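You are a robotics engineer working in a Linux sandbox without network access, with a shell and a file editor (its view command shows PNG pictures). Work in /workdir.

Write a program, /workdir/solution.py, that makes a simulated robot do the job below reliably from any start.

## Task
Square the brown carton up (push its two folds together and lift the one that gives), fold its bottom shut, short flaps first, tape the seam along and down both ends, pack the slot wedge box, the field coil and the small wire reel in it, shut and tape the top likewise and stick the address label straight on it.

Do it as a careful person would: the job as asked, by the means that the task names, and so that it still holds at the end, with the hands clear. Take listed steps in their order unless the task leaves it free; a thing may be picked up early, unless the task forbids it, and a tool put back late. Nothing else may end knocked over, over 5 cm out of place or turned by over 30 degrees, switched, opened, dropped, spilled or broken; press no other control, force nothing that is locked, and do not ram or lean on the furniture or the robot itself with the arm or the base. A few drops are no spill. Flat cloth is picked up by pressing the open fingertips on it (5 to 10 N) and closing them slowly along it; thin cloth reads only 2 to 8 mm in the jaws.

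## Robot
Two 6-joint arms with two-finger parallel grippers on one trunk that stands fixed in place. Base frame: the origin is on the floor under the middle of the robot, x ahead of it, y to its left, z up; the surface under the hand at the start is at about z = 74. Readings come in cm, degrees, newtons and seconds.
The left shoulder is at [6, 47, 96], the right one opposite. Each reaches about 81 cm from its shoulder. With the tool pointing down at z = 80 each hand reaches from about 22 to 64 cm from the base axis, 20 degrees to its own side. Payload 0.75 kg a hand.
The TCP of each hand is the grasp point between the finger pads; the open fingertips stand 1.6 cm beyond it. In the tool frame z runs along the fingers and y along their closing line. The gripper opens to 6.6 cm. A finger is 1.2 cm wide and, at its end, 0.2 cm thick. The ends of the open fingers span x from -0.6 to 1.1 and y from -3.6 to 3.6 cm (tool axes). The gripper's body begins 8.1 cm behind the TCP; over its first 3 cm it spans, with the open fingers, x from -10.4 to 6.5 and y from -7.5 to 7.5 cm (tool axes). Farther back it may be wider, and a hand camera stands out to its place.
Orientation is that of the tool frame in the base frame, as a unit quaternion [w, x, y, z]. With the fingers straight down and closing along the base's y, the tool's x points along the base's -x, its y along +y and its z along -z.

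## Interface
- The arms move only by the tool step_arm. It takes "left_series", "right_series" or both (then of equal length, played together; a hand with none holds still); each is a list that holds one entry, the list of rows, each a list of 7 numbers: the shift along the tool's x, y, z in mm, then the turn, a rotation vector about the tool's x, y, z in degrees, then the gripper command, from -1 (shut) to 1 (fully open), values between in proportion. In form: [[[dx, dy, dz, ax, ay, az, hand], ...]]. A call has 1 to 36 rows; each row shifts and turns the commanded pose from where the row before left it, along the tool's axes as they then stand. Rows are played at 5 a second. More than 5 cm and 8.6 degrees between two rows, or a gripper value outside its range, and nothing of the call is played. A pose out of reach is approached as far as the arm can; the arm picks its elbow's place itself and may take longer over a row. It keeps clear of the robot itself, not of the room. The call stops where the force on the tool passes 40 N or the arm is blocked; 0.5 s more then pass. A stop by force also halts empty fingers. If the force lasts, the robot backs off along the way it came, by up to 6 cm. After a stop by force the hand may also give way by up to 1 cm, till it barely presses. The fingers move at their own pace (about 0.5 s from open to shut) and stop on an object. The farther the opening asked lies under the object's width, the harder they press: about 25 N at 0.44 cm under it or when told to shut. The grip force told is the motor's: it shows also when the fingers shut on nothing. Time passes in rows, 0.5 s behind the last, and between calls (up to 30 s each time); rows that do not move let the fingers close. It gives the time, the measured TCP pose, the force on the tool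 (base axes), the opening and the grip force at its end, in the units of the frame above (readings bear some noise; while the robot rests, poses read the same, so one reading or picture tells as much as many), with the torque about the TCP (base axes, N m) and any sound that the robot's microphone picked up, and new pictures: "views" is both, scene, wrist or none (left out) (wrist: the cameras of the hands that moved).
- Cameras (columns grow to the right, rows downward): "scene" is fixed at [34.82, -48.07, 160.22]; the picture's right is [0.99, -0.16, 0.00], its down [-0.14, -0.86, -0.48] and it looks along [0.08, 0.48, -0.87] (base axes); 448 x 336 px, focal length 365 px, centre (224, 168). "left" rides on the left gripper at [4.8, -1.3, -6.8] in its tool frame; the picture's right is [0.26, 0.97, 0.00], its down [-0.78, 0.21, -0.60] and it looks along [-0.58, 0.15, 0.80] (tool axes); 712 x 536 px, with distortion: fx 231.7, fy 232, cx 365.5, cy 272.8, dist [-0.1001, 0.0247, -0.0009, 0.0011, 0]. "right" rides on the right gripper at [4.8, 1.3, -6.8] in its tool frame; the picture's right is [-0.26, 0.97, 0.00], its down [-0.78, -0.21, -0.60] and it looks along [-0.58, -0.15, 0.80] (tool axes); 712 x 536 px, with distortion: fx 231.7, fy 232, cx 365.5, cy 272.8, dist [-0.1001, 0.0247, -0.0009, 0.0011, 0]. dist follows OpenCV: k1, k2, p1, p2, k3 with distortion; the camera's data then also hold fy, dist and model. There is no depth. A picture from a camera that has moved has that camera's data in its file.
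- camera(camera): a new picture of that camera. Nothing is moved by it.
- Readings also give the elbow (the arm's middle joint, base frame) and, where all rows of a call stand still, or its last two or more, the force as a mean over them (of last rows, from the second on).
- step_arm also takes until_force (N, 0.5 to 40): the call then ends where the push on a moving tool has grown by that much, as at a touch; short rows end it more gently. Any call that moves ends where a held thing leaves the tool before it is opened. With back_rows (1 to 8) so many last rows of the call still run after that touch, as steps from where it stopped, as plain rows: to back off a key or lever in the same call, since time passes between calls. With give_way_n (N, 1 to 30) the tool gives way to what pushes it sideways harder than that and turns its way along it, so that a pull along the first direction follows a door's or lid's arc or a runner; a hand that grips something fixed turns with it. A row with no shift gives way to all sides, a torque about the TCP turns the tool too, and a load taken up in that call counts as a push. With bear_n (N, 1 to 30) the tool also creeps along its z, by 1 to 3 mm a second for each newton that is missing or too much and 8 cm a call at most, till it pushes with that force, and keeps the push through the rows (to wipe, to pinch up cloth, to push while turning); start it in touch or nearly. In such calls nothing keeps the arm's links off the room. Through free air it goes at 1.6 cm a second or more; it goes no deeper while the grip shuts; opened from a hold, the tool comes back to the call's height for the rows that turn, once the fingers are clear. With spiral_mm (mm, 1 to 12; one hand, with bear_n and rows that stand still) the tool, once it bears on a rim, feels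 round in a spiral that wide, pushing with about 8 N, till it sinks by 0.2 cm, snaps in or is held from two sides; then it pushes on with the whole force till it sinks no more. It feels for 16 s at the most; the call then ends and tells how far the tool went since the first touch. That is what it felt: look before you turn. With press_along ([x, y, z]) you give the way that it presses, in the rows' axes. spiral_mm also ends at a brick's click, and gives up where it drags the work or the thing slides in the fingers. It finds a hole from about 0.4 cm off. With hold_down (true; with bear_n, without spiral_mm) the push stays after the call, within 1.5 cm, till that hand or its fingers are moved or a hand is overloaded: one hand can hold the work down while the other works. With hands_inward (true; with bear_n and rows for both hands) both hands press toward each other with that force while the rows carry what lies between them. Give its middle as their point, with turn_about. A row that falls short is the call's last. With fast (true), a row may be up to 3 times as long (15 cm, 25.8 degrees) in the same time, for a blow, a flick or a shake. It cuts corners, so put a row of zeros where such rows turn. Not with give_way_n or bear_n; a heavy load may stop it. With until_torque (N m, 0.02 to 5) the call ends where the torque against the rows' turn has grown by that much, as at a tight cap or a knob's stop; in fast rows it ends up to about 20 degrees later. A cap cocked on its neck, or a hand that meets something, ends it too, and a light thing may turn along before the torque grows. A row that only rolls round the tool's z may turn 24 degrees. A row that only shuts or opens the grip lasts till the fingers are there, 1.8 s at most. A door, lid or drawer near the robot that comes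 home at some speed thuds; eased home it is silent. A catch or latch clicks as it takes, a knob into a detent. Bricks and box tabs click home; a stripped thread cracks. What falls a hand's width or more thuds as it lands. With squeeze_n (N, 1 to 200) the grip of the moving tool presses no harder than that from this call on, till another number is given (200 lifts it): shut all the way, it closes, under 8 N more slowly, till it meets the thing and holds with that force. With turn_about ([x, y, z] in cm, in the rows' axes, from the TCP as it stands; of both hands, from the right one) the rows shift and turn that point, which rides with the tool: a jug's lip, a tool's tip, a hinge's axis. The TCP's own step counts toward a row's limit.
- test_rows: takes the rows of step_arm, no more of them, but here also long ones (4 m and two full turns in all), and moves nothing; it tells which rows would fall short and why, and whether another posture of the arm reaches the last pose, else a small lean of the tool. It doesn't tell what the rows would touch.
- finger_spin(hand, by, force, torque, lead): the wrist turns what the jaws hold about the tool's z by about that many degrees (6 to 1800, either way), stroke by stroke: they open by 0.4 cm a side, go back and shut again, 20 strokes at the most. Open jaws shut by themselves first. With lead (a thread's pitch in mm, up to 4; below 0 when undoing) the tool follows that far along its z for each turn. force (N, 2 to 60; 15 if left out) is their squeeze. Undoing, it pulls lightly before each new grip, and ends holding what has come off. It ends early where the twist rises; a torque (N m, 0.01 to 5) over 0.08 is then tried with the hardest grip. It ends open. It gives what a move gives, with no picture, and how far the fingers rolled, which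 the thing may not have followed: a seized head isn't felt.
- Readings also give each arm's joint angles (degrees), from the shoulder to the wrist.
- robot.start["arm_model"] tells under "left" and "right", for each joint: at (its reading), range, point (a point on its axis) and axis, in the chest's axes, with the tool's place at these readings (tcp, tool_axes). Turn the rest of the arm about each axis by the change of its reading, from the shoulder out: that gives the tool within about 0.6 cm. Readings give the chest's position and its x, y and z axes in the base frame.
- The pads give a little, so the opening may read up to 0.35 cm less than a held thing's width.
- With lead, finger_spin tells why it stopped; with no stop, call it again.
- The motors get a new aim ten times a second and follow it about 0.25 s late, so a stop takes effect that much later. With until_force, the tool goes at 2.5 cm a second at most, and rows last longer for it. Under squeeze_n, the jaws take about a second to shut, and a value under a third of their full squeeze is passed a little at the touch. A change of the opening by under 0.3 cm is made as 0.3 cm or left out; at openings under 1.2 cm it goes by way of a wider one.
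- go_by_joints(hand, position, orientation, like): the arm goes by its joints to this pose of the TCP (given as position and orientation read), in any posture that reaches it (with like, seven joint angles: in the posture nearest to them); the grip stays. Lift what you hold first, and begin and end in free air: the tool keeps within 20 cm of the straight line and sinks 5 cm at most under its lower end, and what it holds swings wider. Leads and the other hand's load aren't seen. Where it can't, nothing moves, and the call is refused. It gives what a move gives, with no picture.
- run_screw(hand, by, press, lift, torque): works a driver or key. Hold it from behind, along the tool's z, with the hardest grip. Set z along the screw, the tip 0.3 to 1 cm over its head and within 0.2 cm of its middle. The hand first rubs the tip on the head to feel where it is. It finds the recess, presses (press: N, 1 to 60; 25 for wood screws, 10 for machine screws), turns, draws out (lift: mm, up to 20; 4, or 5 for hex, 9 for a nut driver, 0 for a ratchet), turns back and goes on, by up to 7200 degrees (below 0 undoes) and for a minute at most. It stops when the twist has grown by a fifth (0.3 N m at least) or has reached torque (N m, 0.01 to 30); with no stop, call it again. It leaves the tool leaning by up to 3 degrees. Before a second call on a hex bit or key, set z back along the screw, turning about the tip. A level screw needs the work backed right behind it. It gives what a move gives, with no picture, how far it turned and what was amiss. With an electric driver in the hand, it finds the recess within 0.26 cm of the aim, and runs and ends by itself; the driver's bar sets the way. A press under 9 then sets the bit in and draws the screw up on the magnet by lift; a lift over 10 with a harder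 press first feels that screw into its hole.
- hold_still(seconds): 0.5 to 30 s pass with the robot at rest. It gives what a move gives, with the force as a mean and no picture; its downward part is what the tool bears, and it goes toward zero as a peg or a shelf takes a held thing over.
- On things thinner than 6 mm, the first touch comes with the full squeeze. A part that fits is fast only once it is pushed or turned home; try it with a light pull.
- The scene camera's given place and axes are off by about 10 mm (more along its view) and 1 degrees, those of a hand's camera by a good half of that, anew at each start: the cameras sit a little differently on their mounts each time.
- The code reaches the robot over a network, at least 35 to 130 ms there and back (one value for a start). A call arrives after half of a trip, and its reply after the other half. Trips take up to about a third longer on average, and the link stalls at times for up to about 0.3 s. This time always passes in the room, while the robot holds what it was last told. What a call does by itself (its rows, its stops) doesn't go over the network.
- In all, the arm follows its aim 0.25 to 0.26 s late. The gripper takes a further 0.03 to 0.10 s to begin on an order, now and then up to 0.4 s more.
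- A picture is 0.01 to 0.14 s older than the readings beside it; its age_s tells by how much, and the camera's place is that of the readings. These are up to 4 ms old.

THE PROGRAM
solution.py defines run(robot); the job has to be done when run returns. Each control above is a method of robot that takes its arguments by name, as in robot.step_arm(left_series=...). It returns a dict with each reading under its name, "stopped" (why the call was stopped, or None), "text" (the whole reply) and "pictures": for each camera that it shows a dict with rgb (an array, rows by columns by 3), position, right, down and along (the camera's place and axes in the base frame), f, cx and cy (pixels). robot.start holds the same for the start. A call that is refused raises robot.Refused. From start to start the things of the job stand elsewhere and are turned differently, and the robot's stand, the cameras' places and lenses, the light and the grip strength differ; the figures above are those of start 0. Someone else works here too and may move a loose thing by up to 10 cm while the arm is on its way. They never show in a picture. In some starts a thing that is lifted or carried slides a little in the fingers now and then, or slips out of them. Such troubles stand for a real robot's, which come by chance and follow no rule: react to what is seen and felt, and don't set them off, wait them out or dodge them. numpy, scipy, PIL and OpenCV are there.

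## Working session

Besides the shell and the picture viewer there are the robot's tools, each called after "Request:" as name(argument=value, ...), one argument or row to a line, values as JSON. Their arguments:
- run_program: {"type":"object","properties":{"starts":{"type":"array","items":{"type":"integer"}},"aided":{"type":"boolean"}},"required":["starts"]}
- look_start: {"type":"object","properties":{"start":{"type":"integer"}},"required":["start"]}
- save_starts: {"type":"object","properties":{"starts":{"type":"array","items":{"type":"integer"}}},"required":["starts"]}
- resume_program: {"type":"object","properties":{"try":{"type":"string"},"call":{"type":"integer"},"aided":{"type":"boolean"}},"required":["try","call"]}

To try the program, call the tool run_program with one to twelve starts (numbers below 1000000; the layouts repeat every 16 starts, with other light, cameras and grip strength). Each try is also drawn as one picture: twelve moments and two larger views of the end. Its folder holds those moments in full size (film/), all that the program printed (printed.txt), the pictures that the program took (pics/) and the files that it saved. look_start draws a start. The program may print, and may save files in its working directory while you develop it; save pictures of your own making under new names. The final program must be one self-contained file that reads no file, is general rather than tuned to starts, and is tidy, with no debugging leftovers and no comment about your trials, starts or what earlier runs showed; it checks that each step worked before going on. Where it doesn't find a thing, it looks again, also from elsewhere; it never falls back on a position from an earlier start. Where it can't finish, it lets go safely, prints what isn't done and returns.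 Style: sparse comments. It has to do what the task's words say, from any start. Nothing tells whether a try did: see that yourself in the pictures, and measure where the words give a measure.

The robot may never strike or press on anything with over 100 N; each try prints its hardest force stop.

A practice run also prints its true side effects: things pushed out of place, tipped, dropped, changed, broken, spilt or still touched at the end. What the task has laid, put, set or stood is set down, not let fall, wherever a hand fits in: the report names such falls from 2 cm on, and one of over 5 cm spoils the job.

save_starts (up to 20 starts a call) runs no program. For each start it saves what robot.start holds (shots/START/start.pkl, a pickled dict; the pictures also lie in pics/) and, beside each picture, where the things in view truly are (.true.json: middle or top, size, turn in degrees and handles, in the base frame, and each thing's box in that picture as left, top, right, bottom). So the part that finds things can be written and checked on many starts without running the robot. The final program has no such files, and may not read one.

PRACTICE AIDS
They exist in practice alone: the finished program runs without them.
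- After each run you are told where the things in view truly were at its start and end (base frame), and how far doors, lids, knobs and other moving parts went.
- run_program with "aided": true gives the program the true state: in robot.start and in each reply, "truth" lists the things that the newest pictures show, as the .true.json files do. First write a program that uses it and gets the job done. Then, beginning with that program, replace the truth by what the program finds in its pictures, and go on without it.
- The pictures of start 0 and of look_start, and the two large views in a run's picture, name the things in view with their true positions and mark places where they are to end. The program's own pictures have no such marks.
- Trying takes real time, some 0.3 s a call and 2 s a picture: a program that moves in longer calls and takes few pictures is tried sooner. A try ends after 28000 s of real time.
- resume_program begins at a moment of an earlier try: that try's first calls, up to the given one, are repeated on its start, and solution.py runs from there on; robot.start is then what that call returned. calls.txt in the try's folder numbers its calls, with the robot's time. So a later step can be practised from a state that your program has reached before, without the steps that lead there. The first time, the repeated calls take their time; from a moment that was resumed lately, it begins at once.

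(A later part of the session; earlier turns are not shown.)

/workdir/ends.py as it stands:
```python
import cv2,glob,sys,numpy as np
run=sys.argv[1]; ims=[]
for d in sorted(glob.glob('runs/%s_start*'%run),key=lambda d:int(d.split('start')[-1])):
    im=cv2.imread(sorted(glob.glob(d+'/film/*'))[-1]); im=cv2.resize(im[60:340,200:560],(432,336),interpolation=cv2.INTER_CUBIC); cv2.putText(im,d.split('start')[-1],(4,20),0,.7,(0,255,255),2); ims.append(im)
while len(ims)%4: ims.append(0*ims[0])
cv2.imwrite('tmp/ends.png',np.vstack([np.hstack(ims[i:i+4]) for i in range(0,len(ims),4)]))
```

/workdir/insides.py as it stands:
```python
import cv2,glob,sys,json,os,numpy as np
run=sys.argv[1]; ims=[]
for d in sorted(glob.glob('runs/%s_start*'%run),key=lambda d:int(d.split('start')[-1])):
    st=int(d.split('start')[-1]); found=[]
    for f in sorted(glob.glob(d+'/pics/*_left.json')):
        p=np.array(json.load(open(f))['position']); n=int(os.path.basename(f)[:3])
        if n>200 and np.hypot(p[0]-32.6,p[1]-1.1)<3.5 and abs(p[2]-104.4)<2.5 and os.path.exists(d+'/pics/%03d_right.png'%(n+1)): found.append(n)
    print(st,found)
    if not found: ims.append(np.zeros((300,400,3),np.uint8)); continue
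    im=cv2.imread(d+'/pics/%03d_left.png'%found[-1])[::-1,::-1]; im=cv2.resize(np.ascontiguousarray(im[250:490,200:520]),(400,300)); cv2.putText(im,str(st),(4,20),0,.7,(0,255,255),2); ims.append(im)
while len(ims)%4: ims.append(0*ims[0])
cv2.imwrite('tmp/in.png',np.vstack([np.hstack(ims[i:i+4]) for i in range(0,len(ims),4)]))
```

Request:
run_program(
  starts=[216,217,218,219,220,221,222,223,224,225,226,227],
)

```text
start 216: the program ran to its end; ended at 608 s after 372 calls; force stops 0; side effects: none; picture: runs/102_start216/film.png
truly, at the start (base frame, cm): brown carton middle [46.4, 6.7, 74.2], turned -86.0 degrees; slot wedge box middle [42.7, 32.4, 76.1], turned -86.0 degrees; brown carton inside top [42.0, 6.4, 81.8], turned -86.0 degrees; field coil middle [51.3, 37.8, 76.2], turned -86.0 degrees; small wire reel middle [52.0, 28.0, 76.5], turned -86.0 degrees; address label middle [35.3, -33.2, 81.5], turned -82.0 degrees; packing board middle [47.5, 32.7, 74.3], turned -86.0 degrees; brown carton left wall middle [46.2, 9.8, 74.8], turned to 2.0 degrees (shut 90.0, open 0.0); brown carton left top flap middle [54.7, 10.4, 74.8], turned to 0.0 degrees (shut 90.0, open 0.0); brown carton left bottom flap middle [37.8, 9.2, 74.8], turned to 0.0 degrees (shut 90.0, open 0.0); brown carton front top flap middle [55.3, 7.4, 74.2], turned to 0.0 degrees (shut 90.0, open 0.0); brown carton front bottom flap middle [37.6, 6.1, 74.2], turned to 0.0 degrees (shut 90.0, open 0.0); brown carton back bottom flap middle [38.6, -8.8, 75.1], turned to 0.0 degrees (shut 90.0, open 0.0); brown carton back wall middle [47.5, -8.2, 75.1], turned to 178.0 degrees (shut 90.0, open 0.0); label feeder middle [38.6, -32.7, 77.7], turned -82.0 degrees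; brown carton back top flap middle [56.4, -7.6, 75.1], turned to 0.0 degrees (shut 90.0, open 0.0)
truly, at the end (base frame, cm): brown carton middle [39.5, 0.5, 79.2], turned -33.0 degrees; address label middle [34.5, -9.4, 84.5], turned -123.0 degrees; label feeder middle [38.6, -32.7, 77.7], turned -82.0 degrees; brown carton back top flap middle [33.6, -9.5, 84.3], turned to 90.3 degrees (shut 90.0, open 0.0); brown carton right top flap middle [41.2, -10.0, 83.8], turned to 91.7 degrees (shut 90.0, open 0.0); brown carton back wall middle [31.5, -12.7, 79.2], turned to 92.0 degrees (shut 90.0, open 0.0); brown carton right wall middle [44.5, -12.0, 79.2], turned to 88.0 degrees (shut 90.0, open 0.0); packing board middle [47.5, 32.7, 74.3], turned -86.0 degrees; brown carton front top flap middle [37.4, -2.7, 84.3], turned to 90.4 degrees (shut 90.0, open 0.0); brown carton left top flap middle [29.9, -2.2, 83.8], turned to 92.4 degrees (shut 90.0, open 0.0); blue tape gun middle [57.0, -39.2, 76.9], turned 91.0 degrees; brown carton left wall middle [26.6, -0.3, 79.2], turned to 88.0 degrees (shut 90.0, open 0.0)
truly, parts that move: brown carton left wall turns from 90 (shut) to 0 (open) degrees: 2 at the start, 2 to 135 on the way, 88 at the end; brown carton left top flap turns from 90 (shut) to 0 (open) degrees: 0 at the start, -0.3 to 169.1 on the way, 92.4 at the end; brown carton left bottom flap turns from 90 (shut) to 0 (open) degrees: 0 at the start, -1.7 to 168.7 on the way, 89.8 at the end; brown carton front top flap turns from 90 (shut) to 0 (open) degrees: 0 at the start, -35.7 to 90.4 on the way, 90.4 at the end; brown carton front bottom flap turns from 90 (shut) to 0 (open) degrees: 0 at the start, -1.5 to 90.4 on the way, 90.1 at the end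; brown carton back bottom flap turns from 90 (shut) to 0 (open) degrees: 0 at the start, -1.5 to 90.4 on the way, 90 at the end; brown carton back wall turns from 90 (shut) to 0 (open) degrees: 178 at the start, 45 to 178 on the way, 92 at the end; brown carton back top flap turns from 90 (shut) to 0 (open) degrees: 0 at the start, -38.4 to 90.4 on the way, 90.3 at the end
Done: find the things
Done: square the carton up
Done: fold the bottom shut
Done: tape the bottom
Done: turn the carton over
Done: pack the goods
Done: fold the top shut
Done: tape the top
Done: stick the label on

start 217: the program ran to its end; ended at 583 s after 363 calls; force stops 0; side effects: none; picture: runs/102_start217/film.png
truly, at the start (base frame, cm): brown carton middle [45.4, 7.6, 74.2], turned -81.0 degrees; slot wedge box middle [41.5, 34.0, 76.1], turned -99.0 degrees; brown carton inside top [40.9, 6.9, 81.8], turned -81.0 degrees; field coil middle [51.1, 37.4, 76.2], turned -99.0 degrees; small wire reel middle [49.6, 27.7, 76.5], turned -99.0 degrees; address label middle [35.3, -31.1, 81.5], turned -56.0 degrees; brown carton back bottom flap middle [38.8, -8.6, 75.1], turned to 0.0 degrees (shut 90.0, open 0.0); packing board middle [46.2, 33.3, 74.3], turned -99.0 degrees; brown carton front bottom flap middle [36.6, 6.2, 74.2], turned to 0.0 degrees (shut 90.0, open 0.0); brown carton left bottom flap middle [36.5, 9.3, 74.8], turned to 0.0 degrees (shut 90.0, open 0.0); brown carton back wall middle [47.6, -7.2, 75.1], turned to 178.0 degrees (shut 90.0, open 0.0); brown carton left wall middle [44.9, 10.6, 74.8], turned to 2.0 degrees (shut 90.0, open 0.0); label feeder middle [38.1, -29.3, 77.7], turned -56.0 degrees; brown carton left top flap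 middle [53.3, 11.9, 74.8], turned to 0.0 degrees (shut 90.0, open 0.0); brown carton back top flap middle [56.4, -5.9, 75.1], turned to 0.0 degrees (shut 90.0, open 0.0); brown carton front top flap middle [54.1, 8.9, 74.2], turned to 0.0 degrees (shut 90.0, open 0.0)
truly, at the end (base frame, cm): brown carton middle [39.7, 0.3, 79.2], turned -33.0 degrees; address label middle [34.7, -9.4, 84.5], turned -123.0 degrees; label feeder middle [38.1, -29.3, 77.7], turned -56.0 degrees; brown carton back top flap middle [33.8, -9.6, 84.3], turned to 90.3 degrees (shut 90.0, open 0.0); brown carton right top flap middle [41.4, -10.1, 83.9], turned to 90.0 degrees (shut 90.0, open 0.0); brown carton back wall middle [31.7, -12.8, 79.2], turned to 92.1 degrees (shut 90.0, open 0.0); packing board middle [46.2, 33.3, 74.3], turned -99.0 degrees; brown carton right wall middle [44.6, -12.1, 79.2], turned to 87.9 degrees (shut 90.0, open 0.0); brown carton front top flap middle [37.6, -2.9, 84.3], turned to 90.3 degrees (shut 90.0, open 0.0); brown carton left top flap middle [30.0, -2.3, 83.9], turned to 90.5 degrees (shut 90.0, open 0.0); blue tape gun middle [54.1, -37.4, 76.9], turned 89.0 degrees; brown carton left wall middle [26.8, -0.4, 79.2], turned to 87.9 degrees (shut 90.0, open 0.0)
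truly, parts that move: brown carton back bottom flap turns from 90 (shut) to 0 (open) degrees: 0 at the start, -1.5 to 90.3 on the way, 90 at the end; brown carton front bottom flap turns from 90 (shut) to 0 (open) degrees: 0 at the start, -1.5 to 90.3 on the way, 90.1 at the end; brown carton left bottom flap turns from 90 (shut) to 0 (open) degrees: 0 at the start, -0.9 to 166.9 on the way, 89.8 at the end; brown carton back wall turns from 90 (shut) to 0 (open) degrees: 178 at the start, 45 to 178 on the way, 92.1 at the end; brown carton left wall turns from 90 (shut) to 0 (open) degrees: 2 at the start, 2 to 135 on the way, 87.9 at the end; brown carton left top flap turns from 90 (shut) to 0 (open) degrees: 0 at the start, 0 to 165.3 on the way, 90.5 at the end; brown carton back top flap turns from 90 (shut) to 0 (open) degrees: 0 at the start, -38.2 to 90.4 on the way, 90.3 at the end; brown carton front top flap turns from 90 (shut) to 0 (open) degrees: 0 at the start, -35.3 to 90.3 on the way, 90.3 at the end
Done: find the things
Done: square the carton up
Done: fold the bottom shut
Done: tape the bottom
Done: turn the carton over
Done: pack the goods
Done: fold the top shut
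Done: tape the top
Done: stick the label on

start 218: the program ran to its end; ended at 625 s after 389 calls; force stops 0; side effects: none; picture: runs/102_start218/film.png
truly, at the start (base frame, cm): brown carton middle [44.3, 7.2, 74.2], turned -88.0 degrees; slot wedge box middle [40.8, 30.9, 76.1], turned -87.0 degrees; brown carton inside top [39.8, 7.0, 81.8], turned -88.0 degrees; field coil middle [49.5, 36.1, 76.2], turned -87.0 degrees; small wire reel middle [50.0, 26.3, 76.5], turned -87.0 degrees; address label middle [35.6, -31.9, 81.5], turned -89.0 degrees; packing board middle [45.6, 31.1, 74.3], turned -87.0 degrees; brown carton left wall middle [44.2, 10.2, 74.8], turned to 2.0 degrees (shut 90.0, open 0.0); brown carton left top flap middle [52.6, 10.5, 74.8], turned to 0.0 degrees (shut 90.0, open 0.0); brown carton back bottom flap middle [36.0, -8.2, 75.1], turned to 0.0 degrees (shut 90.0, open 0.0); brown carton left bottom flap middle [35.7, 9.8, 74.8], turned to 0.0 degrees (shut 90.0, open 0.0); brown carton right bottom flap middle [36.5, -11.1, 74.4], turned to -0.0 degrees (shut 90.0, open 0.0); brown carton front bottom flap middle [35.4, 6.8, 74.2], turned to 0.0 degrees (shut 90.0, open 0.0); brown carton front top flap middle [53.2, 7.5, 74.2], turned to 0.0 degrees (shut 90.0, open 0.0); brown carton back wall middle [44.9, -7.8, 75.1], turned to 178.0 degrees (shut 90.0, open 0.0); brown carton right wall middle [45.0, -10.8, 74.4], turned to 2.0 degrees (shut 90.0, open 0.0)
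truly, at the end (base frame, cm): brown carton middle [39.3, 1.4, 79.2], turned -32.0 degrees; address label middle [34.3, -8.6, 84.5], turned -122.0 degrees; label feeder middle [38.9, -31.8, 77.7], turned -89.0 degrees; brown carton back top flap middle [33.5, -8.7, 84.3], turned to 90.2 degrees (shut 90.0, open 0.0); brown carton right top flap middle [41.1, -9.1, 83.9], turned to 90.4 degrees (shut 90.0, open 0.0); brown carton back wall middle [31.5, -11.9, 79.2], turned to 92.1 degrees (shut 90.0, open 0.0); packing board middle [45.6, 31.1, 74.3], turned -87.0 degrees; brown carton right wall middle [44.4, -11.0, 79.2], turned to 87.9 degrees (shut 90.0, open 0.0); brown carton front top flap middle [37.2, -1.9, 84.3], turned to 90.3 degrees (shut 90.0, open 0.0); brown carton left top flap middle [29.6, -1.5, 83.9], turned to 90.1 degrees (shut 90.0, open 0.0); blue tape gun middle [57.3, -39.5, 76.9], turned 81.0 degrees; brown carton left wall middle [26.3, 0.5, 79.2], turned to 87.9 degrees (shut 90.0, open 0.0)
truly, parts that move: brown carton left wall turns from 90 (shut) to 0 (open) degrees: 2 at the start, 2 to 135 on the way, 87.9 at the end; brown carton left top flap turns from 90 (shut) to 0 (open) degrees: 0 at the start, 0 to 165.7 on the way, 90.1 at the end; brown carton back bottom flap turns from 90 (shut) to 0 (open) degrees: 0 at the start, -1.5 to 90.3 on the way, 90 at the end; brown carton left bottom flap turns from 90 (shut) to 0 (open) degrees: 0 at the start, -0.5 to 169.1 on the way, 89.7 at the end; brown carton right bottom flap turns from 90 (shut) to 0 (open) degrees: -0 at the start, -0 to 165.3 on the way, 89.7 at the end; brown carton front bottom flap turns from 90 (shut) to 0 (open) degrees: 0 at the start, -1.5 to 90.3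 on the way, 90 at the end; brown carton front top flap turns from 90 (shut) to 0 (open) degrees: 0 at the start, -42.1 to 90.3 on the way, 90.3 at the end; brown carton back wall turns from 90 (shut) to 0 (open) degrees: 178 at the start, 45 to 178 on the way, 92.1 at the end
Done: find the things
Done: square the carton up
Done: fold the bottom shut
Done: tape the bottom
Done: turn the carton over
Done: pack the goods
Done: fold the top shut
Done: tape the top
Done: stick the label on

start 219: the program ran to its end; ended at 629 s after 394 calls; force stops 0; side effects: none; picture: runs/102_start219/film.png
truly, at the start (base frame, cm): brown carton middle [43.0, 8.7, 74.2], turned -122.0 degrees; slot wedge box middle [41.8, 34.1, 76.1], turned -100.0 degrees; brown carton inside top [39.2, 11.0, 81.8], turned -122.0 degrees; field coil middle [51.5, 37.3, 76.2], turned -100.0 degrees; small wire reel middle [49.8, 27.6, 76.5], turned -100.0 degrees; address label middle [37.2, -32.2, 81.5], turned -101.0 degrees; brown carton back bottom flap middle [27.5, 0.7, 75.1], turned to 0.0 degrees (shut 90.0, open 0.0); brown carton back wall middle [35.1, -4.1, 75.1], turned to 178.0 degrees (shut 90.0, open 0.0); brown carton back top flap middle [42.6, -8.8, 75.1], turned to 0.0 degrees (shut 90.0, open 0.0); brown carton front bottom flap middle [35.5, 13.4, 74.2], turned to 0.0 degrees (shut 90.0, open 0.0); packing board middle [46.5, 33.3, 74.3], turned -100.0 degrees; brown carton left bottom flap middle [37.4, 15.7, 74.8], turned to 0.0 degrees (shut 90.0, open 0.0); brown carton left wall middle [44.6, 11.2, 74.8], turned to 2.0 degrees (shut 90.0, open 0.0); brown carton front top flap middle [50.5, 4.0, 74.2], turned to 0.0 degrees (shut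 90.0, open 0.0); brown carton left top flap middle [51.8, 6.7, 74.8], turned to 0.0 degrees (shut 90.0, open 0.0); label feeder middle [40.4, -32.9, 77.7], turned -101.0 degrees
truly, at the end (base frame, cm): brown carton middle [40.5, 0.2, 79.2], turned -33.0 degrees; address label middle [35.7, -9.7, 84.5], turned -123.0 degrees; label feeder middle [40.4, -32.9, 77.7], turned -101.0 degrees; brown carton back top flap middle [34.5, -9.7, 84.3], turned to 90.2 degrees (shut 90.0, open 0.0); brown carton right top flap middle [42.1, -10.3, 83.9], turned to 90.0 degrees (shut 90.0, open 0.0); brown carton back wall middle [32.4, -12.9, 79.2], turned to 92.1 degrees (shut 90.0, open 0.0); packing board middle [46.5, 33.3, 74.3], turned -100.0 degrees; brown carton right wall middle [45.4, -12.3, 79.2], turned to 87.9 degrees (shut 90.0, open 0.0); brown carton front top flap middle [38.3, -3.0, 84.3], turned to 90.3 degrees (shut 90.0, open 0.0); brown carton left top flap middle [30.8, -2.5, 83.9], turned to 90.0 degrees (shut 90.0, open 0.0); blue tape gun middle [55.4, -35.6, 76.9], turned 88.0 degrees; brown carton left wall middle [27.5, -0.5, 79.2], turned to 87.9 degrees (shut 90.0, open 0.0)
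truly, parts that move: brown carton back bottom flap turns from 90 (shut) to 0 (open) degrees: 0 at the start, -1.5 to 90.3 on the way, 90 at the end; brown carton back wall turns from 90 (shut) to 0 (open) degrees: 178 at the start, 45 to 178 on the way, 92.1 at the end; brown carton back top flap turns from 90 (shut) to 0 (open) degrees: 0 at the start, -36.7 to 90.4 on the way, 90.2 at the end; brown carton front bottom flap turns from 90 (shut) to 0 (open) degrees: 0 at the start, -1.5 to 90.4 on the way, 90 at the end; brown carton left bottom flap turns from 90 (shut) to 0 (open) degrees: 0 at the start, -0.9 to 165.2 on the way, 89.7 at the end; brown carton left wall turns from 90 (shut) to 0 (open) degrees: 2 at the start, 2 to 135 on the way, 87.9 at the end; brown carton front top flap turns from 90 (shut) to 0 (open) degrees: 0 at the start, -38.9 to 90.3 on the way, 90.3 at the end; brown carton left top flap turns from 90 (shut) to 0 (open) degrees: 0 at the start, -0.1 to 167.2 on the way, 90 at the end
Done: find the things
Done: square the carton up
Done: fold the bottom shut
Done: tape the bottom
Done: turn the carton over
Done: pack the goods
Done: fold the top shut
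Done: tape the top
Done: stick the label on

start 220: the program ran to its end; ended at 598 s after 353 calls; force stops 0; side effects: none; picture: runs/102_start220/film.png
truly, at the start (base frame, cm): brown carton middle [42.1, 7.0, 74.2], turned -70.0 degrees; slot wedge box middle [41.7, 33.4, 76.1], turned -77.0 degrees; brown carton inside top [37.9, 5.5, 81.8], turned -70.0 degrees; field coil middle [49.4, 40.0, 76.2], turned -77.0 degrees; small wire reel middle [51.5, 30.5, 76.5], turned -77.0 degrees; address label middle [34.7, -29.2, 81.5], turned -90.0 degrees; brown carton back bottom flap middle [38.8, -10.1, 75.1], turned to 0.0 degrees (shut 90.0, open 0.0); packing board middle [46.3, 34.4, 74.3], turned -77.0 degrees; brown carton front bottom flap middle [33.8, 4.0, 74.2], turned to 0.0 degrees (shut 90.0, open 0.0); brown carton back wall middle [47.2, -7.1, 75.1], turned to 178.0 degrees (shut 90.0, open 0.0); brown carton left bottom flap middle [33.1, 7.0, 74.8], turned to 0.0 degrees (shut 90.0, open 0.0); brown carton left wall middle [41.1, 9.8, 74.8], turned to 2.0 degrees (shut 90.0, open 0.0); label feeder middle [38.0, -29.2, 77.7], turned -90.0 degrees; brown carton left top flap middle [49.1, 12.7, 74.8], turned to 0.0 degrees (shut 90.0, open 0.0); brown carton back top flap middle [55.6, -4.1, 75.1], turned to 0.0 degrees (shut 90.0, open 0.0); brown carton front top flap middle [50.5, 10.0, 74.2], turned to 0.0 degrees (shut 90.0, open 0.0)
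truly, at the end (base frame, cm): brown carton middle [39.2, 0.6, 79.2], turned -33.0 degrees; address label middle [34.1, -9.0, 84.5], turned -122.0 degrees; label feeder middle [38.0, -29.2, 77.7], turned -90.0 degrees; brown carton back top flap middle [33.3, -9.3, 84.3], turned to 90.2 degrees (shut 90.0, open 0.0); brown carton right top flap middle [40.8, -9.8, 83.9], turned to 90.8 degrees (shut 90.0, open 0.0); brown carton back wall middle [31.2, -12.5, 79.2], turned to 92.2 degrees (shut 90.0, open 0.0); packing board middle [46.3, 34.4, 74.3], turned -77.0 degrees; brown carton right wall middle [44.1, -11.8, 79.2], turned to 87.8 degrees (shut 90.0, open 0.0); brown carton front top flap middle [37.1, -2.5, 84.3], turned to 90.4 degrees (shut 90.0, open 0.0); brown carton left top flap middle [29.5, -2.0, 83.7], turned to 93.5 degrees (shut 90.0, open 0.0); blue tape gun middle [54.6, -37.2, 76.9], turned 93.0 degrees; brown carton left wall middle [26.2, -0.1, 79.2], turned to 87.8 degrees (shut 90.0, open 0.0)
truly, parts that move: brown carton back bottom flap turns from 90 (shut) to 0 (open) degrees: 0 at the start, -1.5 to 90.3 on the way, 90 at the end; brown carton front bottom flap turns from 90 (shut) to 0 (open) degrees: 0 at the start, -1.5 to 90.3 on the way, 90.1 at the end; brown carton back wall turns from 90 (shut) to 0 (open) degrees: 178 at the start, 45 to 178 on the way, 92.2 at the end; brown carton left bottom flap turns from 90 (shut) to 0 (open) degrees: 0 at the start, 0 to 167.2 on the way, 89.8 at the end; brown carton left wall turns from 90 (shut) to 0 (open) degrees: 2 at the start, 2 to 135 on the way, 87.8 at the end; brown carton left top flap turns from 90 (shut) to 0 (open) degrees: 0 at the start, 0 to 169.1 on the way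, 93.5 at the end; brown carton back top flap turns from 90 (shut) to 0 (open) degrees: 0 at the start, -38.3 to 90.4 on the way, 90.2 at the end; brown carton front top flap turns from 90 (shut) to 0 (open) degrees: 0 at the start, -40.1 to 90.4 on the way, 90.4 at the end
Done: find the things
Done: square the carton up
Done: fold the bottom shut
Done: tape the bottom
Done: turn the carton over
Done: pack the goods
Done: fold the top shut
Done: tape the top
Done: stick the label on

start 221: the program ran to its end; ended at 788 s after 480 calls; force stops 0; side effects: none; picture: runs/102_start221/film.png
truly, at the start (base frame, cm): brown carton middle [44.2, 6.5, 74.2], turned -95.0 degrees; slot wedge box middle [41.1, 31.1, 76.1], turned -72.0 degrees; brown carton inside top [39.8, 6.8, 81.8], turned -95.0 degrees; field coil middle [48.1, 38.5, 76.2], turned -72.0 degrees; small wire reel middle [51.2, 29.2, 76.5], turned -72.0 degrees; address label middle [34.0, -30.5, 81.5], turned -77.0 degrees; packing board middle [45.7, 32.6, 74.3], turned -72.0 degrees; brown carton back bottom flap middle [34.2, -7.8, 75.1], turned to 0.0 degrees (shut 90.0, open 0.0); brown carton front bottom flap middle [35.4, 7.2, 74.2], turned to 0.0 degrees (shut 90.0, open 0.0); brown carton back wall middle [43.0, -8.5, 75.1], turned to 178.0 degrees (shut 90.0, open 0.0); brown carton left bottom flap middle [36.0, 10.2, 74.8], turned to 0.0 degrees (shut 90.0, open 0.0); brown carton left wall middle [44.4, 9.5, 74.8], turned to 2.0 degrees (shut 90.0, open 0.0); brown carton back top flap middle [51.9, -9.2, 75.1], turned to 0.0 degrees (shut 90.0, open 0.0); label feeder middle [37.2, -29.7, 77.7], turned -77.0 degrees; brown carton front top flap middle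 [53.1, 5.8, 74.2], turned to 0.0 degrees (shut 90.0, open 0.0); brown carton left top flap middle [52.9, 8.8, 74.8], turned to 0.0 degrees (shut 90.0, open 0.0)
truly, at the end (base frame, cm): brown carton middle [40.4, 1.3, 79.2], turned -35.0 degrees; address label middle [35.4, -8.1, 84.5], turned -123.0 degrees; label feeder middle [37.2, -29.7, 77.7], turned -77.0 degrees; brown carton back top flap middle [34.1, -8.4, 84.3], turned to 90.2 degrees (shut 90.0, open 0.0); brown carton right top flap middle [41.8, -9.1, 83.8], turned to 91.7 degrees (shut 90.0, open 0.0); brown carton back wall middle [32.0, -11.5, 79.2], turned to 91.4 degrees (shut 90.0, open 0.0); packing board middle [45.7, 32.6, 74.3], turned -72.0 degrees; brown carton right wall middle [45.0, -11.2, 79.2], turned to 88.6 degrees (shut 90.0, open 0.0); brown carton front top flap middle [38.2, -1.8, 84.3], turned to 90.5 degrees (shut 90.0, open 0.0); blue tape gun middle [54.9, -37.2, 76.9], turned 87.0 degrees; brown carton left top flap middle [30.6, -1.2, 83.6], turned to 94.4 degrees (shut 90.0, open 0.0); brown carton left wall middle [27.4, 0.9, 79.2], turned to 88.6 degrees (shut 90.0, open 0.0)
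truly, parts that move: brown carton back bottom flap turns from 90 (shut) to 0 (open) degrees: 0 at the start, -1.5 to 90.3 on the way, 90 at the end; brown carton front bottom flap turns from 90 (shut) to 0 (open) degrees: 0 at the start, -1.5 to 90.3 on the way, 90.1 at the end; brown carton back wall turns from 90 (shut) to 0 (open) degrees: 178 at the start, 45 to 178 on the way, 91.4 at the end; brown carton left bottom flap turns from 90 (shut) to 0 (open) degrees: 0 at the start, -1.2 to 165.9 on the way, 89.8 at the end; brown carton left wall turns from 90 (shut) to 0 (open) degrees: 2 at the start, 2 to 135 on the way, 88.6 at the end; brown carton back top flap turns from 90 (shut) to 0 (open) degrees: 0 at the start, -38.4 to 90.4 on the way, 90.2 at the end; brown carton front top flap turns from 90 (shut) to 0 (open) degrees: 0 at the start, -41 to 90.5 on the way, 90.5 at the end; brown carton left top flap turns from 90 (shut) to 0 (open) degrees: 0 at the start, -0.7 to 169.9 on the way, 94.4 at the end
Done: find the things
Done: square the carton up
Done: fold the bottom shut
Done: tape the bottom
Done: turn the carton over
Done: pack the goods
Done: fold the top shut
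Done: tape the top
Done: stick the label on

start 222: the program ran to its end; ended at 606 s after 374 calls; force stops 0; side effects: none; picture: runs/102_start222/film.png
truly, at the start (base frame, cm): brown carton middle [44.7, 8.4, 74.2], turned -94.0 degrees; slot wedge box middle [42.9, 34.4, 76.1], turned -106.0 degrees; brown carton inside top [40.2, 8.7, 81.8], turned -94.0 degrees; field coil middle [52.8, 36.6, 76.2], turned -106.0 degrees; small wire reel middle [50.2, 27.1, 76.5], turned -106.0 degrees; address label middle [36.8, -32.1, 81.5], turned -109.0 degrees; brown carton back bottom flap middle [34.7, -5.9, 75.1], turned to 0.0 degrees (shut 90.0, open 0.0); brown carton back wall middle [43.5, -6.6, 75.1], turned to 178.0 degrees (shut 90.0, open 0.0); packing board middle [47.5, 33.1, 74.3], turned -106.0 degrees; brown carton left bottom flap middle [36.4, 12.0, 74.8], turned to 0.0 degrees (shut 90.0, open 0.0); brown carton front bottom flap middle [35.8, 9.0, 74.2], turned to 0.0 degrees (shut 90.0, open 0.0); brown carton back top flap middle [52.4, -7.3, 75.1], turned to 0.0 degrees (shut 90.0, open 0.0); brown carton left wall middle [44.9, 11.4, 74.8], turned to 2.0 degrees (shut 90.0, open 0.0); brown carton front top flap middle [53.5, 7.7, 74.2], turned to 0.0 degrees (shut 90.0, open 0.0); brown carton left top flap middle [53.4, 10.7, 74.8], turned to 0.0 degrees (shut 90.0, open 0.0); label feeder middle [40.0, -33.2, 77.7], turned -109.0 degrees
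truly, at the end (base frame, cm): brown carton middle [39.9, 0.5, 79.2], turned -33.0 degrees; address label middle [35.3, -8.9, 84.5], turned -122.0 degrees; label feeder middle [40.0, -33.2, 77.7], turned -109.0 degrees; brown carton back top flap middle [33.9, -9.4, 84.3], turned to 90.1 degrees (shut 90.0, open 0.0); brown carton right top flap middle [41.5, -9.9, 83.9], turned to 90.6 degrees (shut 90.0, open 0.0); brown carton back wall middle [31.8, -12.6, 79.2], turned to 92.0 degrees (shut 90.0, open 0.0); brown carton right wall middle [44.8, -11.9, 79.2], turned to 88.0 degrees (shut 90.0, open 0.0); packing board middle [47.5, 33.1, 74.3], turned -106.0 degrees; brown carton front top flap middle [37.8, -2.7, 84.3], turned to 90.3 degrees (shut 90.0, open 0.0); brown carton left top flap middle [30.2, -2.1, 83.8], turned to 91.0 degrees (shut 90.0, open 0.0); blue tape gun middle [56.3, -37.7, 76.9], turned 92.0 degrees; brown carton left wall middle [26.9, -0.1, 79.2], turned to 88.0 degrees (shut 90.0, open 0.0)
truly, parts that move: brown carton back bottom flap turns from 90 (shut) to 0 (open) degrees: 0 at the start, -1.5 to 90.3 on the way, 90 at the end; brown carton back wall turns from 90 (shut) to 0 (open) degrees: 178 at the start, 45 to 178 on the way, 92 at the end; brown carton left bottom flap turns from 90 (shut) to 0 (open) degrees: 0 at the start, -2.2 to 161.8 on the way, 89.8 at the end; brown carton front bottom flap turns from 90 (shut) to 0 (open) degrees: 0 at the start, -1.5 to 90.4 on the way, 90.1 at the end; brown carton back top flap turns from 90 (shut) to 0 (open) degrees: 0 at the start, -38.2 to 90.4 on the way, 90.1 at the end; brown carton left wall turns from 90 (shut) to 0 (open) degrees: 2 at the start, 2 to 135 on the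 way, 88 at the end; brown carton front top flap turns from 90 (shut) to 0 (open) degrees: 0 at the start, -39.2 to 90.4 on the way, 90.3 at the end; brown carton left top flap turns from 90 (shut) to 0 (open) degrees: 0 at the start, 0 to 165.9 on the way, 91 at the end
Done: find the things
Done: square the carton up
Done: fold the bottom shut
Done: tape the bottom
Done: turn the carton over
Done: pack the goods
Done: fold the top shut
Done: tape the top
Done: stick the label on

start 223: the program ran to its end; ended at 963 s after 558 calls; force stops 0; side effects: none; picture: runs/102_start223/film.png
truly, at the start (base frame, cm): brown carton middle [42.4, 6.6, 74.2], turned -88.0 degrees; slot wedge box middle [40.8, 29.5, 76.1], turned -78.0 degrees; brown carton inside top [38.0, 6.5, 81.8], turned -88.0 degrees; field coil middle [48.6, 36.1, 76.2], turned -78.0 degrees; small wire reel middle [50.6, 26.5, 76.5], turned -78.0 degrees; address label middle [36.8, -28.8, 81.5], turned -102.0 degrees; brown carton back bottom flap middle [34.0, -8.6, 75.1], turned to 0.0 degrees (shut 90.0, open 0.0); packing board middle [45.5, 30.5, 74.3], turned -78.0 degrees; brown carton back wall middle [42.9, -8.4, 75.1], turned to 178.0 degrees (shut 90.0, open 0.0); brown carton right bottom flap middle [34.4, -11.6, 74.4], turned to -0.0 degrees (shut 90.0, open 0.0); brown carton right wall middle [42.9, -11.4, 74.4], turned to 2.0 degrees (shut 90.0, open 0.0); brown carton front bottom flap middle [33.6, 6.4, 74.2], turned to 0.0 degrees (shut 90.0, open 0.0); brown carton left bottom flap middle [33.9, 9.4, 74.8], turned to 0.0 degrees (shut 90.0, open 0.0); brown carton back top flap middle [51.7, -8.1, 75.1], turned to 0.0 degrees (shut 90.0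, open 0.0); brown carton left wall middle [42.3, 9.6, 74.8], turned to 2.0 degrees (shut 90.0, open 0.0); brown carton right top flap middle [51.4, -11.2, 74.4], turned to -0.0 degrees (shut 90.0, open 0.0)
truly, at the end (base frame, cm): brown carton middle [39.6, 1.0, 79.2], turned -34.0 degrees; address label middle [34.5, -8.7, 84.5], turned -124.0 degrees; label feeder middle [40.1, -29.5, 77.7], turned -102.0 degrees; brown carton back top flap middle [33.6, -8.9, 84.3], turned to 90.3 degrees (shut 90.0, open 0.0); brown carton right top flap middle [41.2, -9.5, 83.8], turned to 91.1 degrees (shut 90.0, open 0.0); brown carton back wall middle [31.5, -12.1, 79.2], turned to 92.3 degrees (shut 90.0, open 0.0); packing board middle [45.5, 30.5, 74.3], turned -78.0 degrees; brown carton right wall middle [44.4, -11.5, 79.2], turned to 87.7 degrees (shut 90.0, open 0.0); brown carton front top flap middle [37.5, -2.2, 84.3], turned to 90.4 degrees (shut 90.0, open 0.0); brown carton left top flap middle [29.9, -1.6, 83.7], turned to 93.0 degrees (shut 90.0, open 0.0); blue tape gun middle [58.1, -39.6, 76.9], turned 94.0 degrees; brown carton left wall middle [26.7, 0.4, 79.2], turned to 87.7 degrees (shut 90.0, open 0.0)
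truly, parts that move: brown carton back bottom flap turns from 90 (shut) to 0 (open) degrees: 0 at the start, -1.5 to 90.3 on the way, 90 at the end; brown carton back wall turns from 90 (shut) to 0 (open) degrees: 178 at the start, 45 to 178 on the way, 92.3 at the end; brown carton right bottom flap turns from 90 (shut) to 0 (open) degrees: -0 at the start, -0 to 163.6 on the way, 89.7 at the end; brown carton right wall turns from 90 (shut) to 0 (open) degrees: 2 at the start, 2 to 135 on the way, 87.7 at the end; brown carton front bottom flap turns from 90 (shut) to 0 (open) degrees: 0 at the start, -1.4 to 90.3 on the way, 90 at the end; brown carton left bottom flap turns from 90 (shut) to 0 (open) degrees: 0 at the start, -0.9 to 166 on the way, 89.7 at the end; brown carton back top flap turns from 90 (shut) to 0 (open) degrees: 0 at the start, -38.3 to 90.4 on the way, 90.3 at the end; brown carton left wall turns from 90 (shut) to 0 (open) degrees: 2 at the start, 2 to 135 on the way, 87.7 at the end
Done: find the things
Done: square the carton up
Done: fold the bottom shut
Done: tape the bottom
Done: turn the carton over
Done: pack the goods
Done: fold the top shut
Done: tape the top
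Done: stick the label on

start 224: the program ran to its end; ended at 619 s after 395 calls; force stops 0; side effects: none; picture: runs/102_start224/film.png
truly, at the start (base frame, cm): brown carton middle [41.8, 6.2, 74.2], turned -72.0 degrees; slot wedge box middle [42.2, 31.7, 76.1], turned -101.0 degrees; brown carton inside top [37.5, 4.9, 81.8], turned -72.0 degrees; field coil middle [51.9, 34.7, 76.2], turned -101.0 degrees; small wire reel middle [50.1, 25.1, 76.5], turned -101.0 degrees; address label middle [34.2, -33.2, 81.5], turned -80.0 degrees; packing board middle [46.9, 30.8, 74.3], turned -101.0 degrees; brown carton left top flap middle [48.9, 11.8, 74.8], turned to 0.0 degrees (shut 90.0, open 0.0); brown carton left wall middle [40.8, 9.1, 74.8], turned to 2.0 degrees (shut 90.0, open 0.0); brown carton back bottom flap middle [38.0, -10.8, 75.1], turned to 0.0 degrees (shut 90.0, open 0.0); brown carton front bottom flap middle [33.3, 3.5, 74.2], turned to 0.0 degrees (shut 90.0, open 0.0); brown carton left bottom flap middle [32.8, 6.5, 74.8], turned to 0.0 degrees (shut 90.0, open 0.0); brown carton front top flap middle [50.2, 9.0, 74.2], turned to 0.0 degrees (shut 90.0, open 0.0); brown carton back wall middle [46.4, -8.0, 75.1], turned to 178.0 degrees (shut 90.0, open 0.0); label feeder middle [37.4, -32.7, 77.7], turned -80.0 degrees; brown carton back top flap middle [54.9, -5.2, 75.1], turned to 0.0 degrees (shut 90.0, open 0.0)
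truly, at the end (base frame, cm): brown carton middle [39.8, 0.5, 79.2], turned -34.0 degrees; address label middle [34.7, -8.8, 84.5], turned -123.0 degrees; label feeder middle [37.4, -32.7, 77.7], turned -80.0 degrees; brown carton back top flap middle [33.7, -9.3, 84.3], turned to 90.1 degrees (shut 90.0, open 0.0); brown carton right top flap middle [41.3, -9.9, 83.9], turned to 90.0 degrees (shut 90.0, open 0.0); brown carton back wall middle [31.6, -12.5, 79.2], turned to 92.1 degrees (shut 90.0, open 0.0); brown carton right wall middle [44.5, -12.0, 79.2], turned to 87.9 degrees (shut 90.0, open 0.0); packing board middle [46.9, 30.8, 74.3], turned -101.0 degrees; brown carton front top flap middle [37.6, -2.6, 84.3], turned to 90.3 degrees (shut 90.0, open 0.0); brown carton left top flap middle [30.0, -2.0, 83.9], turned to 90.1 degrees (shut 90.0, open 0.0); blue tape gun middle [54.0, -35.3, 76.9], turned 86.0 degrees; brown carton left wall middle [26.8, 0.0, 79.2], turned to 87.9 degrees (shut 90.0, open 0.0)
truly, parts that move: brown carton left top flap turns from 90 (shut) to 0 (open) degrees: 0 at the start, -0.3 to 167.9 on the way, 90.1 at the end; brown carton left wall turns from 90 (shut) to 0 (open) degrees: 2 at the start, 2 to 135 on the way, 87.9 at the end; brown carton back bottom flap turns from 90 (shut) to 0 (open) degrees: 0 at the start, -1.5 to 90.3 on the way, 90 at the end; brown carton front bottom flap turns from 90 (shut) to 0 (open) degrees: 0 at the start, -1.5 to 90.3 on the way, 90.1 at the end; brown carton left bottom flap turns from 90 (shut) to 0 (open) degrees: 0 at the start, -1.4 to 164 on the way, 89.8 at the end; brown carton front top flap turns from 90 (shut) to 0 (open) degrees: 0 at the start, -41.3 to 90.3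 on the way, 90.3 at the end; brown carton back wall turns from 90 (shut) to 0 (open) degrees: 178 at the start, 45 to 178 on the way, 92.1 at the end; brown carton back top flap turns from 90 (shut) to 0 (open) degrees: 0 at the start, -37.9 to 90.4 on the way, 90.1 at the end
Done: find the things
Done: square the carton up
Done: fold the bottom shut
Done: tape the bottom
Done: turn the carton over
Done: pack the goods
Done: fold the top shut
Done: tape the top
Done: stick the label on

start 225: the program ran to its end; ended at 1014 s after 550 calls; force stops 0; side effects: none; picture: runs/102_start225/film.png
truly, at the start (base frame, cm): brown carton middle [42.4, 7.5, 74.2], turned -103.0 degrees; slot wedge box middle [43.6, 32.5, 76.1], turned -88.0 degrees; brown carton inside top [38.1, 8.5, 81.8], turned -103.0 degrees; field coil middle [52.4, 37.6, 76.2], turned -88.0 degrees; small wire reel middle [52.7, 27.9, 76.5], turned -88.0 degrees; address label middle [36.6, -31.2, 81.5], turned -101.0 degrees; brown carton back wall middle [38.9, -7.1, 75.1], turned to 178.0 degrees (shut 90.0, open 0.0); brown carton back bottom flap middle [30.3, -5.0, 75.1], turned to 0.0 degrees (shut 90.0, open 0.0); packing board middle [48.4, 32.7, 74.3], turned -88.0 degrees; brown carton left bottom flap middle [34.8, 12.4, 74.8], turned to 0.0 degrees (shut 90.0, open 0.0); brown carton back top flap middle [47.6, -9.2, 75.1], turned to 0.0 degrees (shut 90.0, open 0.0); brown carton left wall middle [43.1, 10.4, 74.8], turned to 2.0 degrees (shut 90.0, open 0.0); brown carton front bottom flap middle [33.8, 9.5, 74.2], turned to 0.0 degrees (shut 90.0, open 0.0); brown carton front top flap middle [51.0, 5.4, 74.2], turned to 0.0 degrees (shut 90.0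, open 0.0); brown carton left top flap middle [51.4, 8.4, 74.8], turned to 0.0 degrees (shut 90.0, open 0.0); label feeder middle [39.8, -31.8, 77.7], turned -101.0 degrees
truly, at the end (base frame, cm): brown carton middle [39.4, 0.5, 79.2], turned -34.0 degrees; address label middle [34.1, -8.9, 84.6], turned -122.0 degrees; label feeder middle [39.8, -31.8, 77.7], turned -101.0 degrees; brown carton back top flap middle [33.2, -9.3, 84.3], turned to 90.2 degrees (shut 90.0, open 0.0); brown carton right top flap middle [40.9, -9.8, 83.9], turned to 90.0 degrees (shut 90.0, open 0.0); brown carton back wall middle [31.1, -12.5, 79.2], turned to 91.2 degrees (shut 90.0, open 0.0); brown carton right wall middle [44.2, -11.9, 79.2], turned to 88.8 degrees (shut 90.0, open 0.0); packing board middle [48.4, 32.7, 74.3], turned -88.0 degrees; brown carton front top flap middle [37.3, -2.7, 84.3], turned to 90.3 degrees (shut 90.0, open 0.0); brown carton left top flap middle [29.6, -2.1, 83.9], turned to 90.7 degrees (shut 90.0, open 0.0); blue tape gun middle [55.8, -37.3, 76.9], turned 87.0 degrees; brown carton left wall middle [26.3, -0.1, 79.2], turned to 88.8 degrees (shut 90.0, open 0.0)
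truly, parts that move: brown carton back wall turns from 90 (shut) to 0 (open) degrees: 178 at the start, 45 to 178 on the way, 91.2 at the end; brown carton back bottom flap turns from 90 (shut) to 0 (open) degrees: 0 at the start, -0.7 to 90.4 on the way, 90 at the end; brown carton left bottom flap turns from 90 (shut) to 0 (open) degrees: 0 at the start, -2.5 to 167.8 on the way, 89.9 at the end; brown carton back top flap turns from 90 (shut) to 0 (open) degrees: 0 at the start, -37.9 to 90.4 on the way, 90.2 at the end; brown carton left wall turns from 90 (shut) to 0 (open) degrees: 2 at the start, 2 to 135 on the way, 88.8 at the end; brown carton front bottom flap turns from 90 (shut) to 0 (open) degrees: 0 at the start, -0.6 to 90.4 on the way, 90.2 at the end; brown carton front top flap turns from 90 (shut) to 0 (open) degrees: 0 at the start, -42.4 to 90.4 on the way, 90.3 at the end; brown carton left top flap turns from 90 (shut) to 0 (open) degrees: 0 at the start, 0 to 166 on the way, 90.7 at the end
Done: find the things
Done: square the carton up
Done: fold the bottom shut
Done: tape the bottom
Done: turn the carton over
Done: pack the goods
Done: fold the top shut
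Done: tape the top
Done: stick the label on

start 226: the program ran to its end; ended at 620 s after 388 calls; force stops 0; side effects: none; picture: runs/102_start226/film.png
truly, at the start (base frame, cm): brown carton middle [42.0, 6.8, 74.2], turned -101.0 degrees; slot wedge box middle [40.4, 31.4, 76.1], turned -91.0 degrees; brown carton inside top [37.7, 7.6, 81.8], turned -101.0 degrees; field coil middle [49.5, 36.1, 76.2], turned -91.0 degrees; small wire reel middle [49.4, 26.3, 76.5], turned -91.0 degrees; address label middle [36.4, -35.7, 81.5], turned -56.0 degrees; packing board middle [45.2, 31.3, 74.3], turned -91.0 degrees; brown carton back bottom flap middle [30.5, -6.3, 75.1], turned to 0.0 degrees (shut 90.0, open 0.0); brown carton back wall middle [39.2, -7.9, 75.1], turned to 178.0 degrees (shut 90.0, open 0.0); brown carton left wall middle [42.6, 9.7, 74.8], turned to 2.0 degrees (shut 90.0, open 0.0); brown carton left bottom flap middle [34.3, 11.3, 74.8], turned to 0.0 degrees (shut 90.0, open 0.0); brown carton front bottom flap middle [33.3, 8.4, 74.2], turned to 0.0 degrees (shut 90.0, open 0.0); brown carton left top flap middle [50.9, 8.2, 74.8], turned to 0.0 degrees (shut 90.0, open 0.0); brown carton back top flap middle [48.0, -9.6, 75.1], turned to 0.0 degrees (shut 90.0, open 0.0); brown carton front top flap middle [50.8, 5.1, 74.2], turned to 0.0 degrees (shut 90.0, open 0.0); label feeder middle [39.1, -33.8, 77.7], turned -56.0 degrees
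truly, at the end (base frame, cm): brown carton middle [40.6, 0.4, 79.2], turned -33.0 degrees; address label middle [35.7, -9.2, 84.5], turned -123.0 degrees; label feeder middle [39.1, -33.8, 77.7], turned -56.0 degrees; brown carton back top flap middle [34.7, -9.4, 84.3], turned to 90.2 degrees (shut 90.0, open 0.0); brown carton back wall middle [32.6, -12.6, 79.2], turned to 91.4 degrees (shut 90.0, open 0.0); brown carton right top flap middle [42.3, -9.9, 83.8], turned to 92.1 degrees (shut 90.0, open 0.0); packing board middle [45.2, 31.3, 74.3], turned -91.0 degrees; brown carton right wall middle [45.6, -11.9, 79.2], turned to 88.6 degrees (shut 90.0, open 0.0); brown carton front top flap middle [38.6, -2.8, 84.3], turned to 90.4 degrees (shut 90.0, open 0.0); brown carton left top flap middle [30.9, -2.3, 83.8], turned to 92.2 degrees (shut 90.0, open 0.0); blue tape gun middle [59.5, -39.8, 76.9], turned 98.0 degrees; brown carton left wall middle [27.6, -0.3, 79.2], turned to 88.6 degrees (shut 90.0, open 0.0)
truly, parts that move: brown carton back bottom flap turns from 90 (shut) to 0 (open) degrees: 0 at the start, -1.5 to 90.3 on the way, 90 at the end; brown carton back wall turns from 90 (shut) to 0 (open) degrees: 178 at the start, 45 to 178 on the way, 91.4 at the end; brown carton left wall turns from 90 (shut) to 0 (open) degrees: 2 at the start, 2 to 135 on the way, 88.6 at the end; brown carton left bottom flap turns from 90 (shut) to 0 (open) degrees: 0 at the start, -2.5 to 167.6 on the way, 89.8 at the end; brown carton front bottom flap turns from 90 (shut) to 0 (open) degrees: 0 at the start, -1.5 to 90.4 on the way, 90 at the end; brown carton left top flap turns from 90 (shut) to 0 (open) degrees: 0 at the start, -0.9 to 171.5 on the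 way, 92.2 at the end; brown carton back top flap turns from 90 (shut) to 0 (open) degrees: 0 at the start, -38.7 to 90.5 on the way, 90.2 at the end; brown carton front top flap turns from 90 (shut) to 0 (open) degrees: 0 at the start, -38.3 to 90.4 on the way, 90.4 at the end
Done: find the things
Done: square the carton up
Done: fold the bottom shut
Done: tape the bottom
Done: turn the carton over
Done: pack the goods
Done: fold the top shut
Done: tape the top
Done: stick the label on

start 227: the program ran to its end; ended at 838 s after 496 calls; force stops 2, the hardest at 40 N; side effects: none; picture: runs/102_start227/film.png
truly, at the start (base frame, cm): brown carton middle [46.5, 6.7, 74.2], turned -94.0 degrees; slot wedge box middle [43.7, 32.4, 76.1], turned -95.0 degrees; brown carton inside top [42.0, 7.0, 81.8], turned -94.0 degrees; field coil middle [53.1, 36.3, 76.2], turned -95.0 degrees; small wire reel middle [52.2, 26.6, 76.5], turned -95.0 degrees; address label middle [33.7, -32.3, 81.5], turned -100.0 degrees; brown carton back bottom flap middle [36.6, -7.6, 75.1], turned to 0.0 degrees (shut 90.0, open 0.0); packing board middle [48.5, 31.9, 74.3], turned -95.0 degrees; brown carton right bottom flap middle [36.8, -10.6, 74.4], turned to -0.0 degrees (shut 90.0, open 0.0); brown carton left bottom flap middle [38.2, 10.3, 74.8], turned to 0.0 degrees (shut 90.0, open 0.0); brown carton back wall middle [45.5, -8.2, 75.1], turned to 178.0 degrees (shut 90.0, open 0.0); brown carton front bottom flap middle [37.6, 7.3, 74.2], turned to 0.0 degrees (shut 90.0, open 0.0); brown carton left wall middle [46.7, 9.7, 74.8], turned to 2.0 degrees (shut 90.0, open 0.0); brown carton back top flap middle [54.3, -8.8, 75.1], turned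 to 0.0 degrees (shut 90.0, open 0.0); brown carton left top flap middle [55.2, 9.1, 74.8], turned to 0.0 degrees (shut 90.0, open 0.0); brown carton front top flap middle [55.4, 6.1, 74.2], turned to 0.0 degrees (shut 90.0, open 0.0)
truly, at the end (base frame, cm): brown carton middle [40.2, 0.7, 79.2], turned -37.0 degrees; address label middle [34.4, -8.8, 84.5], turned -127.0 degrees; label feeder middle [37.0, -32.9, 77.7], turned -100.0 degrees; brown carton back top flap middle [33.6, -8.8, 84.3], turned to 90.3 degrees (shut 90.0, open 0.0); brown carton right top flap middle [41.2, -9.8, 83.9], turned to 90.6 degrees (shut 90.0, open 0.0); brown carton back wall middle [31.3, -11.8, 79.2], turned to 91.8 degrees (shut 90.0, open 0.0); brown carton right wall middle [44.3, -12.0, 79.2], turned to 88.2 degrees (shut 90.0, open 0.0); packing board middle [48.5, 31.9, 74.3], turned -95.0 degrees; brown carton front top flap middle [37.9, -2.4, 84.3], turned to 90.3 degrees (shut 90.0, open 0.0); brown carton left top flap middle [30.3, -1.3, 83.9], turned to 90.0 degrees (shut 90.0, open 0.0); blue tape gun middle [56.1, -40.8, 76.9], turned 79.0 degrees; brown carton left wall middle [27.2, 0.9, 79.2], turned to 88.2 degrees (shut 90.0, open 0.0)
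truly, parts that move: brown carton back bottom flap turns from 90 (shut) to 0 (open) degrees: 0 at the start, -2.6 to 90.3 on the way, 90 at the end; brown carton right bottom flap turns from 90 (shut) to 0 (open) degrees: -0 at the start, -0 to 166.8 on the way, 89.8 at the end; brown carton left bottom flap turns from 90 (shut) to 0 (open) degrees: 0 at the start, -3.5 to 165.8 on the way, 89.8 at the end; brown carton back wall turns from 90 (shut) to 0 (open) degrees: 178 at the start, 45 to 178 on the way, 91.8 at the end; brown carton front bottom flap turns from 90 (shut) to 0 (open) degrees: 0 at the start, -1.5 to 90.3 on the way, 90.1 at the end; brown carton left wall turns from 90 (shut) to 0 (open) degrees: 2 at the start, 2 to 135 on the way, 88.2 at the end; brown carton back top flap turns from 90 (shut) to 0 (open) degrees: 0 at the start, -38.2 to 90.4 on the way, 90.3 at the end; brown carton left top flap turns from 90 (shut) to 0 (open) degrees: 0 at the start, 0 to 165.3 on the way, 90 at the end
Done: find the things
Done: square the carton up
Done: fold the bottom shut
Done: tape the bottom
Done: turn the carton over
Done: pack the goods
Done: fold the top shut
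Done: tape the top
Done: stick the label on
```

```bash
cd /workdir && cmp solution.py sol_102.py && echo same; python3 ends.py 102; python3 tapes.py 102 216 221; cp tmp/tapes.png tmp/tapes_a.png; python3 tapes.py 102 222 227; python3 insides.py 102
```

```text
same
216 {'bottom': [154], 'top': [359]}
217 {'bottom': [158], 'top': [344]}
218 {'bottom': [160], 'top': [373]}
219 {'bottom': [168], 'top': [380]}
220 {'bottom': [160], 'top': [342]}
221 {'bottom': [159, 215, 271], 'top': [469]}
222 {'bottom': [165], 'top': [360]}
223 {'bottom': [165, 229, 286, 348], 'top': [553]}
224 {'bottom': [196], 'top': [380]}
225 {'bottom': [166, 229, 293, 356], 'top': [542]}
226 {'bottom': [164], 'top': [375]}
227 {'bottom': [196, 428, 434], 'top': [423, 486]}
216 [262, 271, 280]
217 [266]
218 [271, 281, 291]
219 [274, 286, 296]
220 [268]
221 [395]
222 [274, 284]
223 [454, 465, 474]
224 [305]
225 [460]
226 [278, 287, 297]
227 [319, 330]
```

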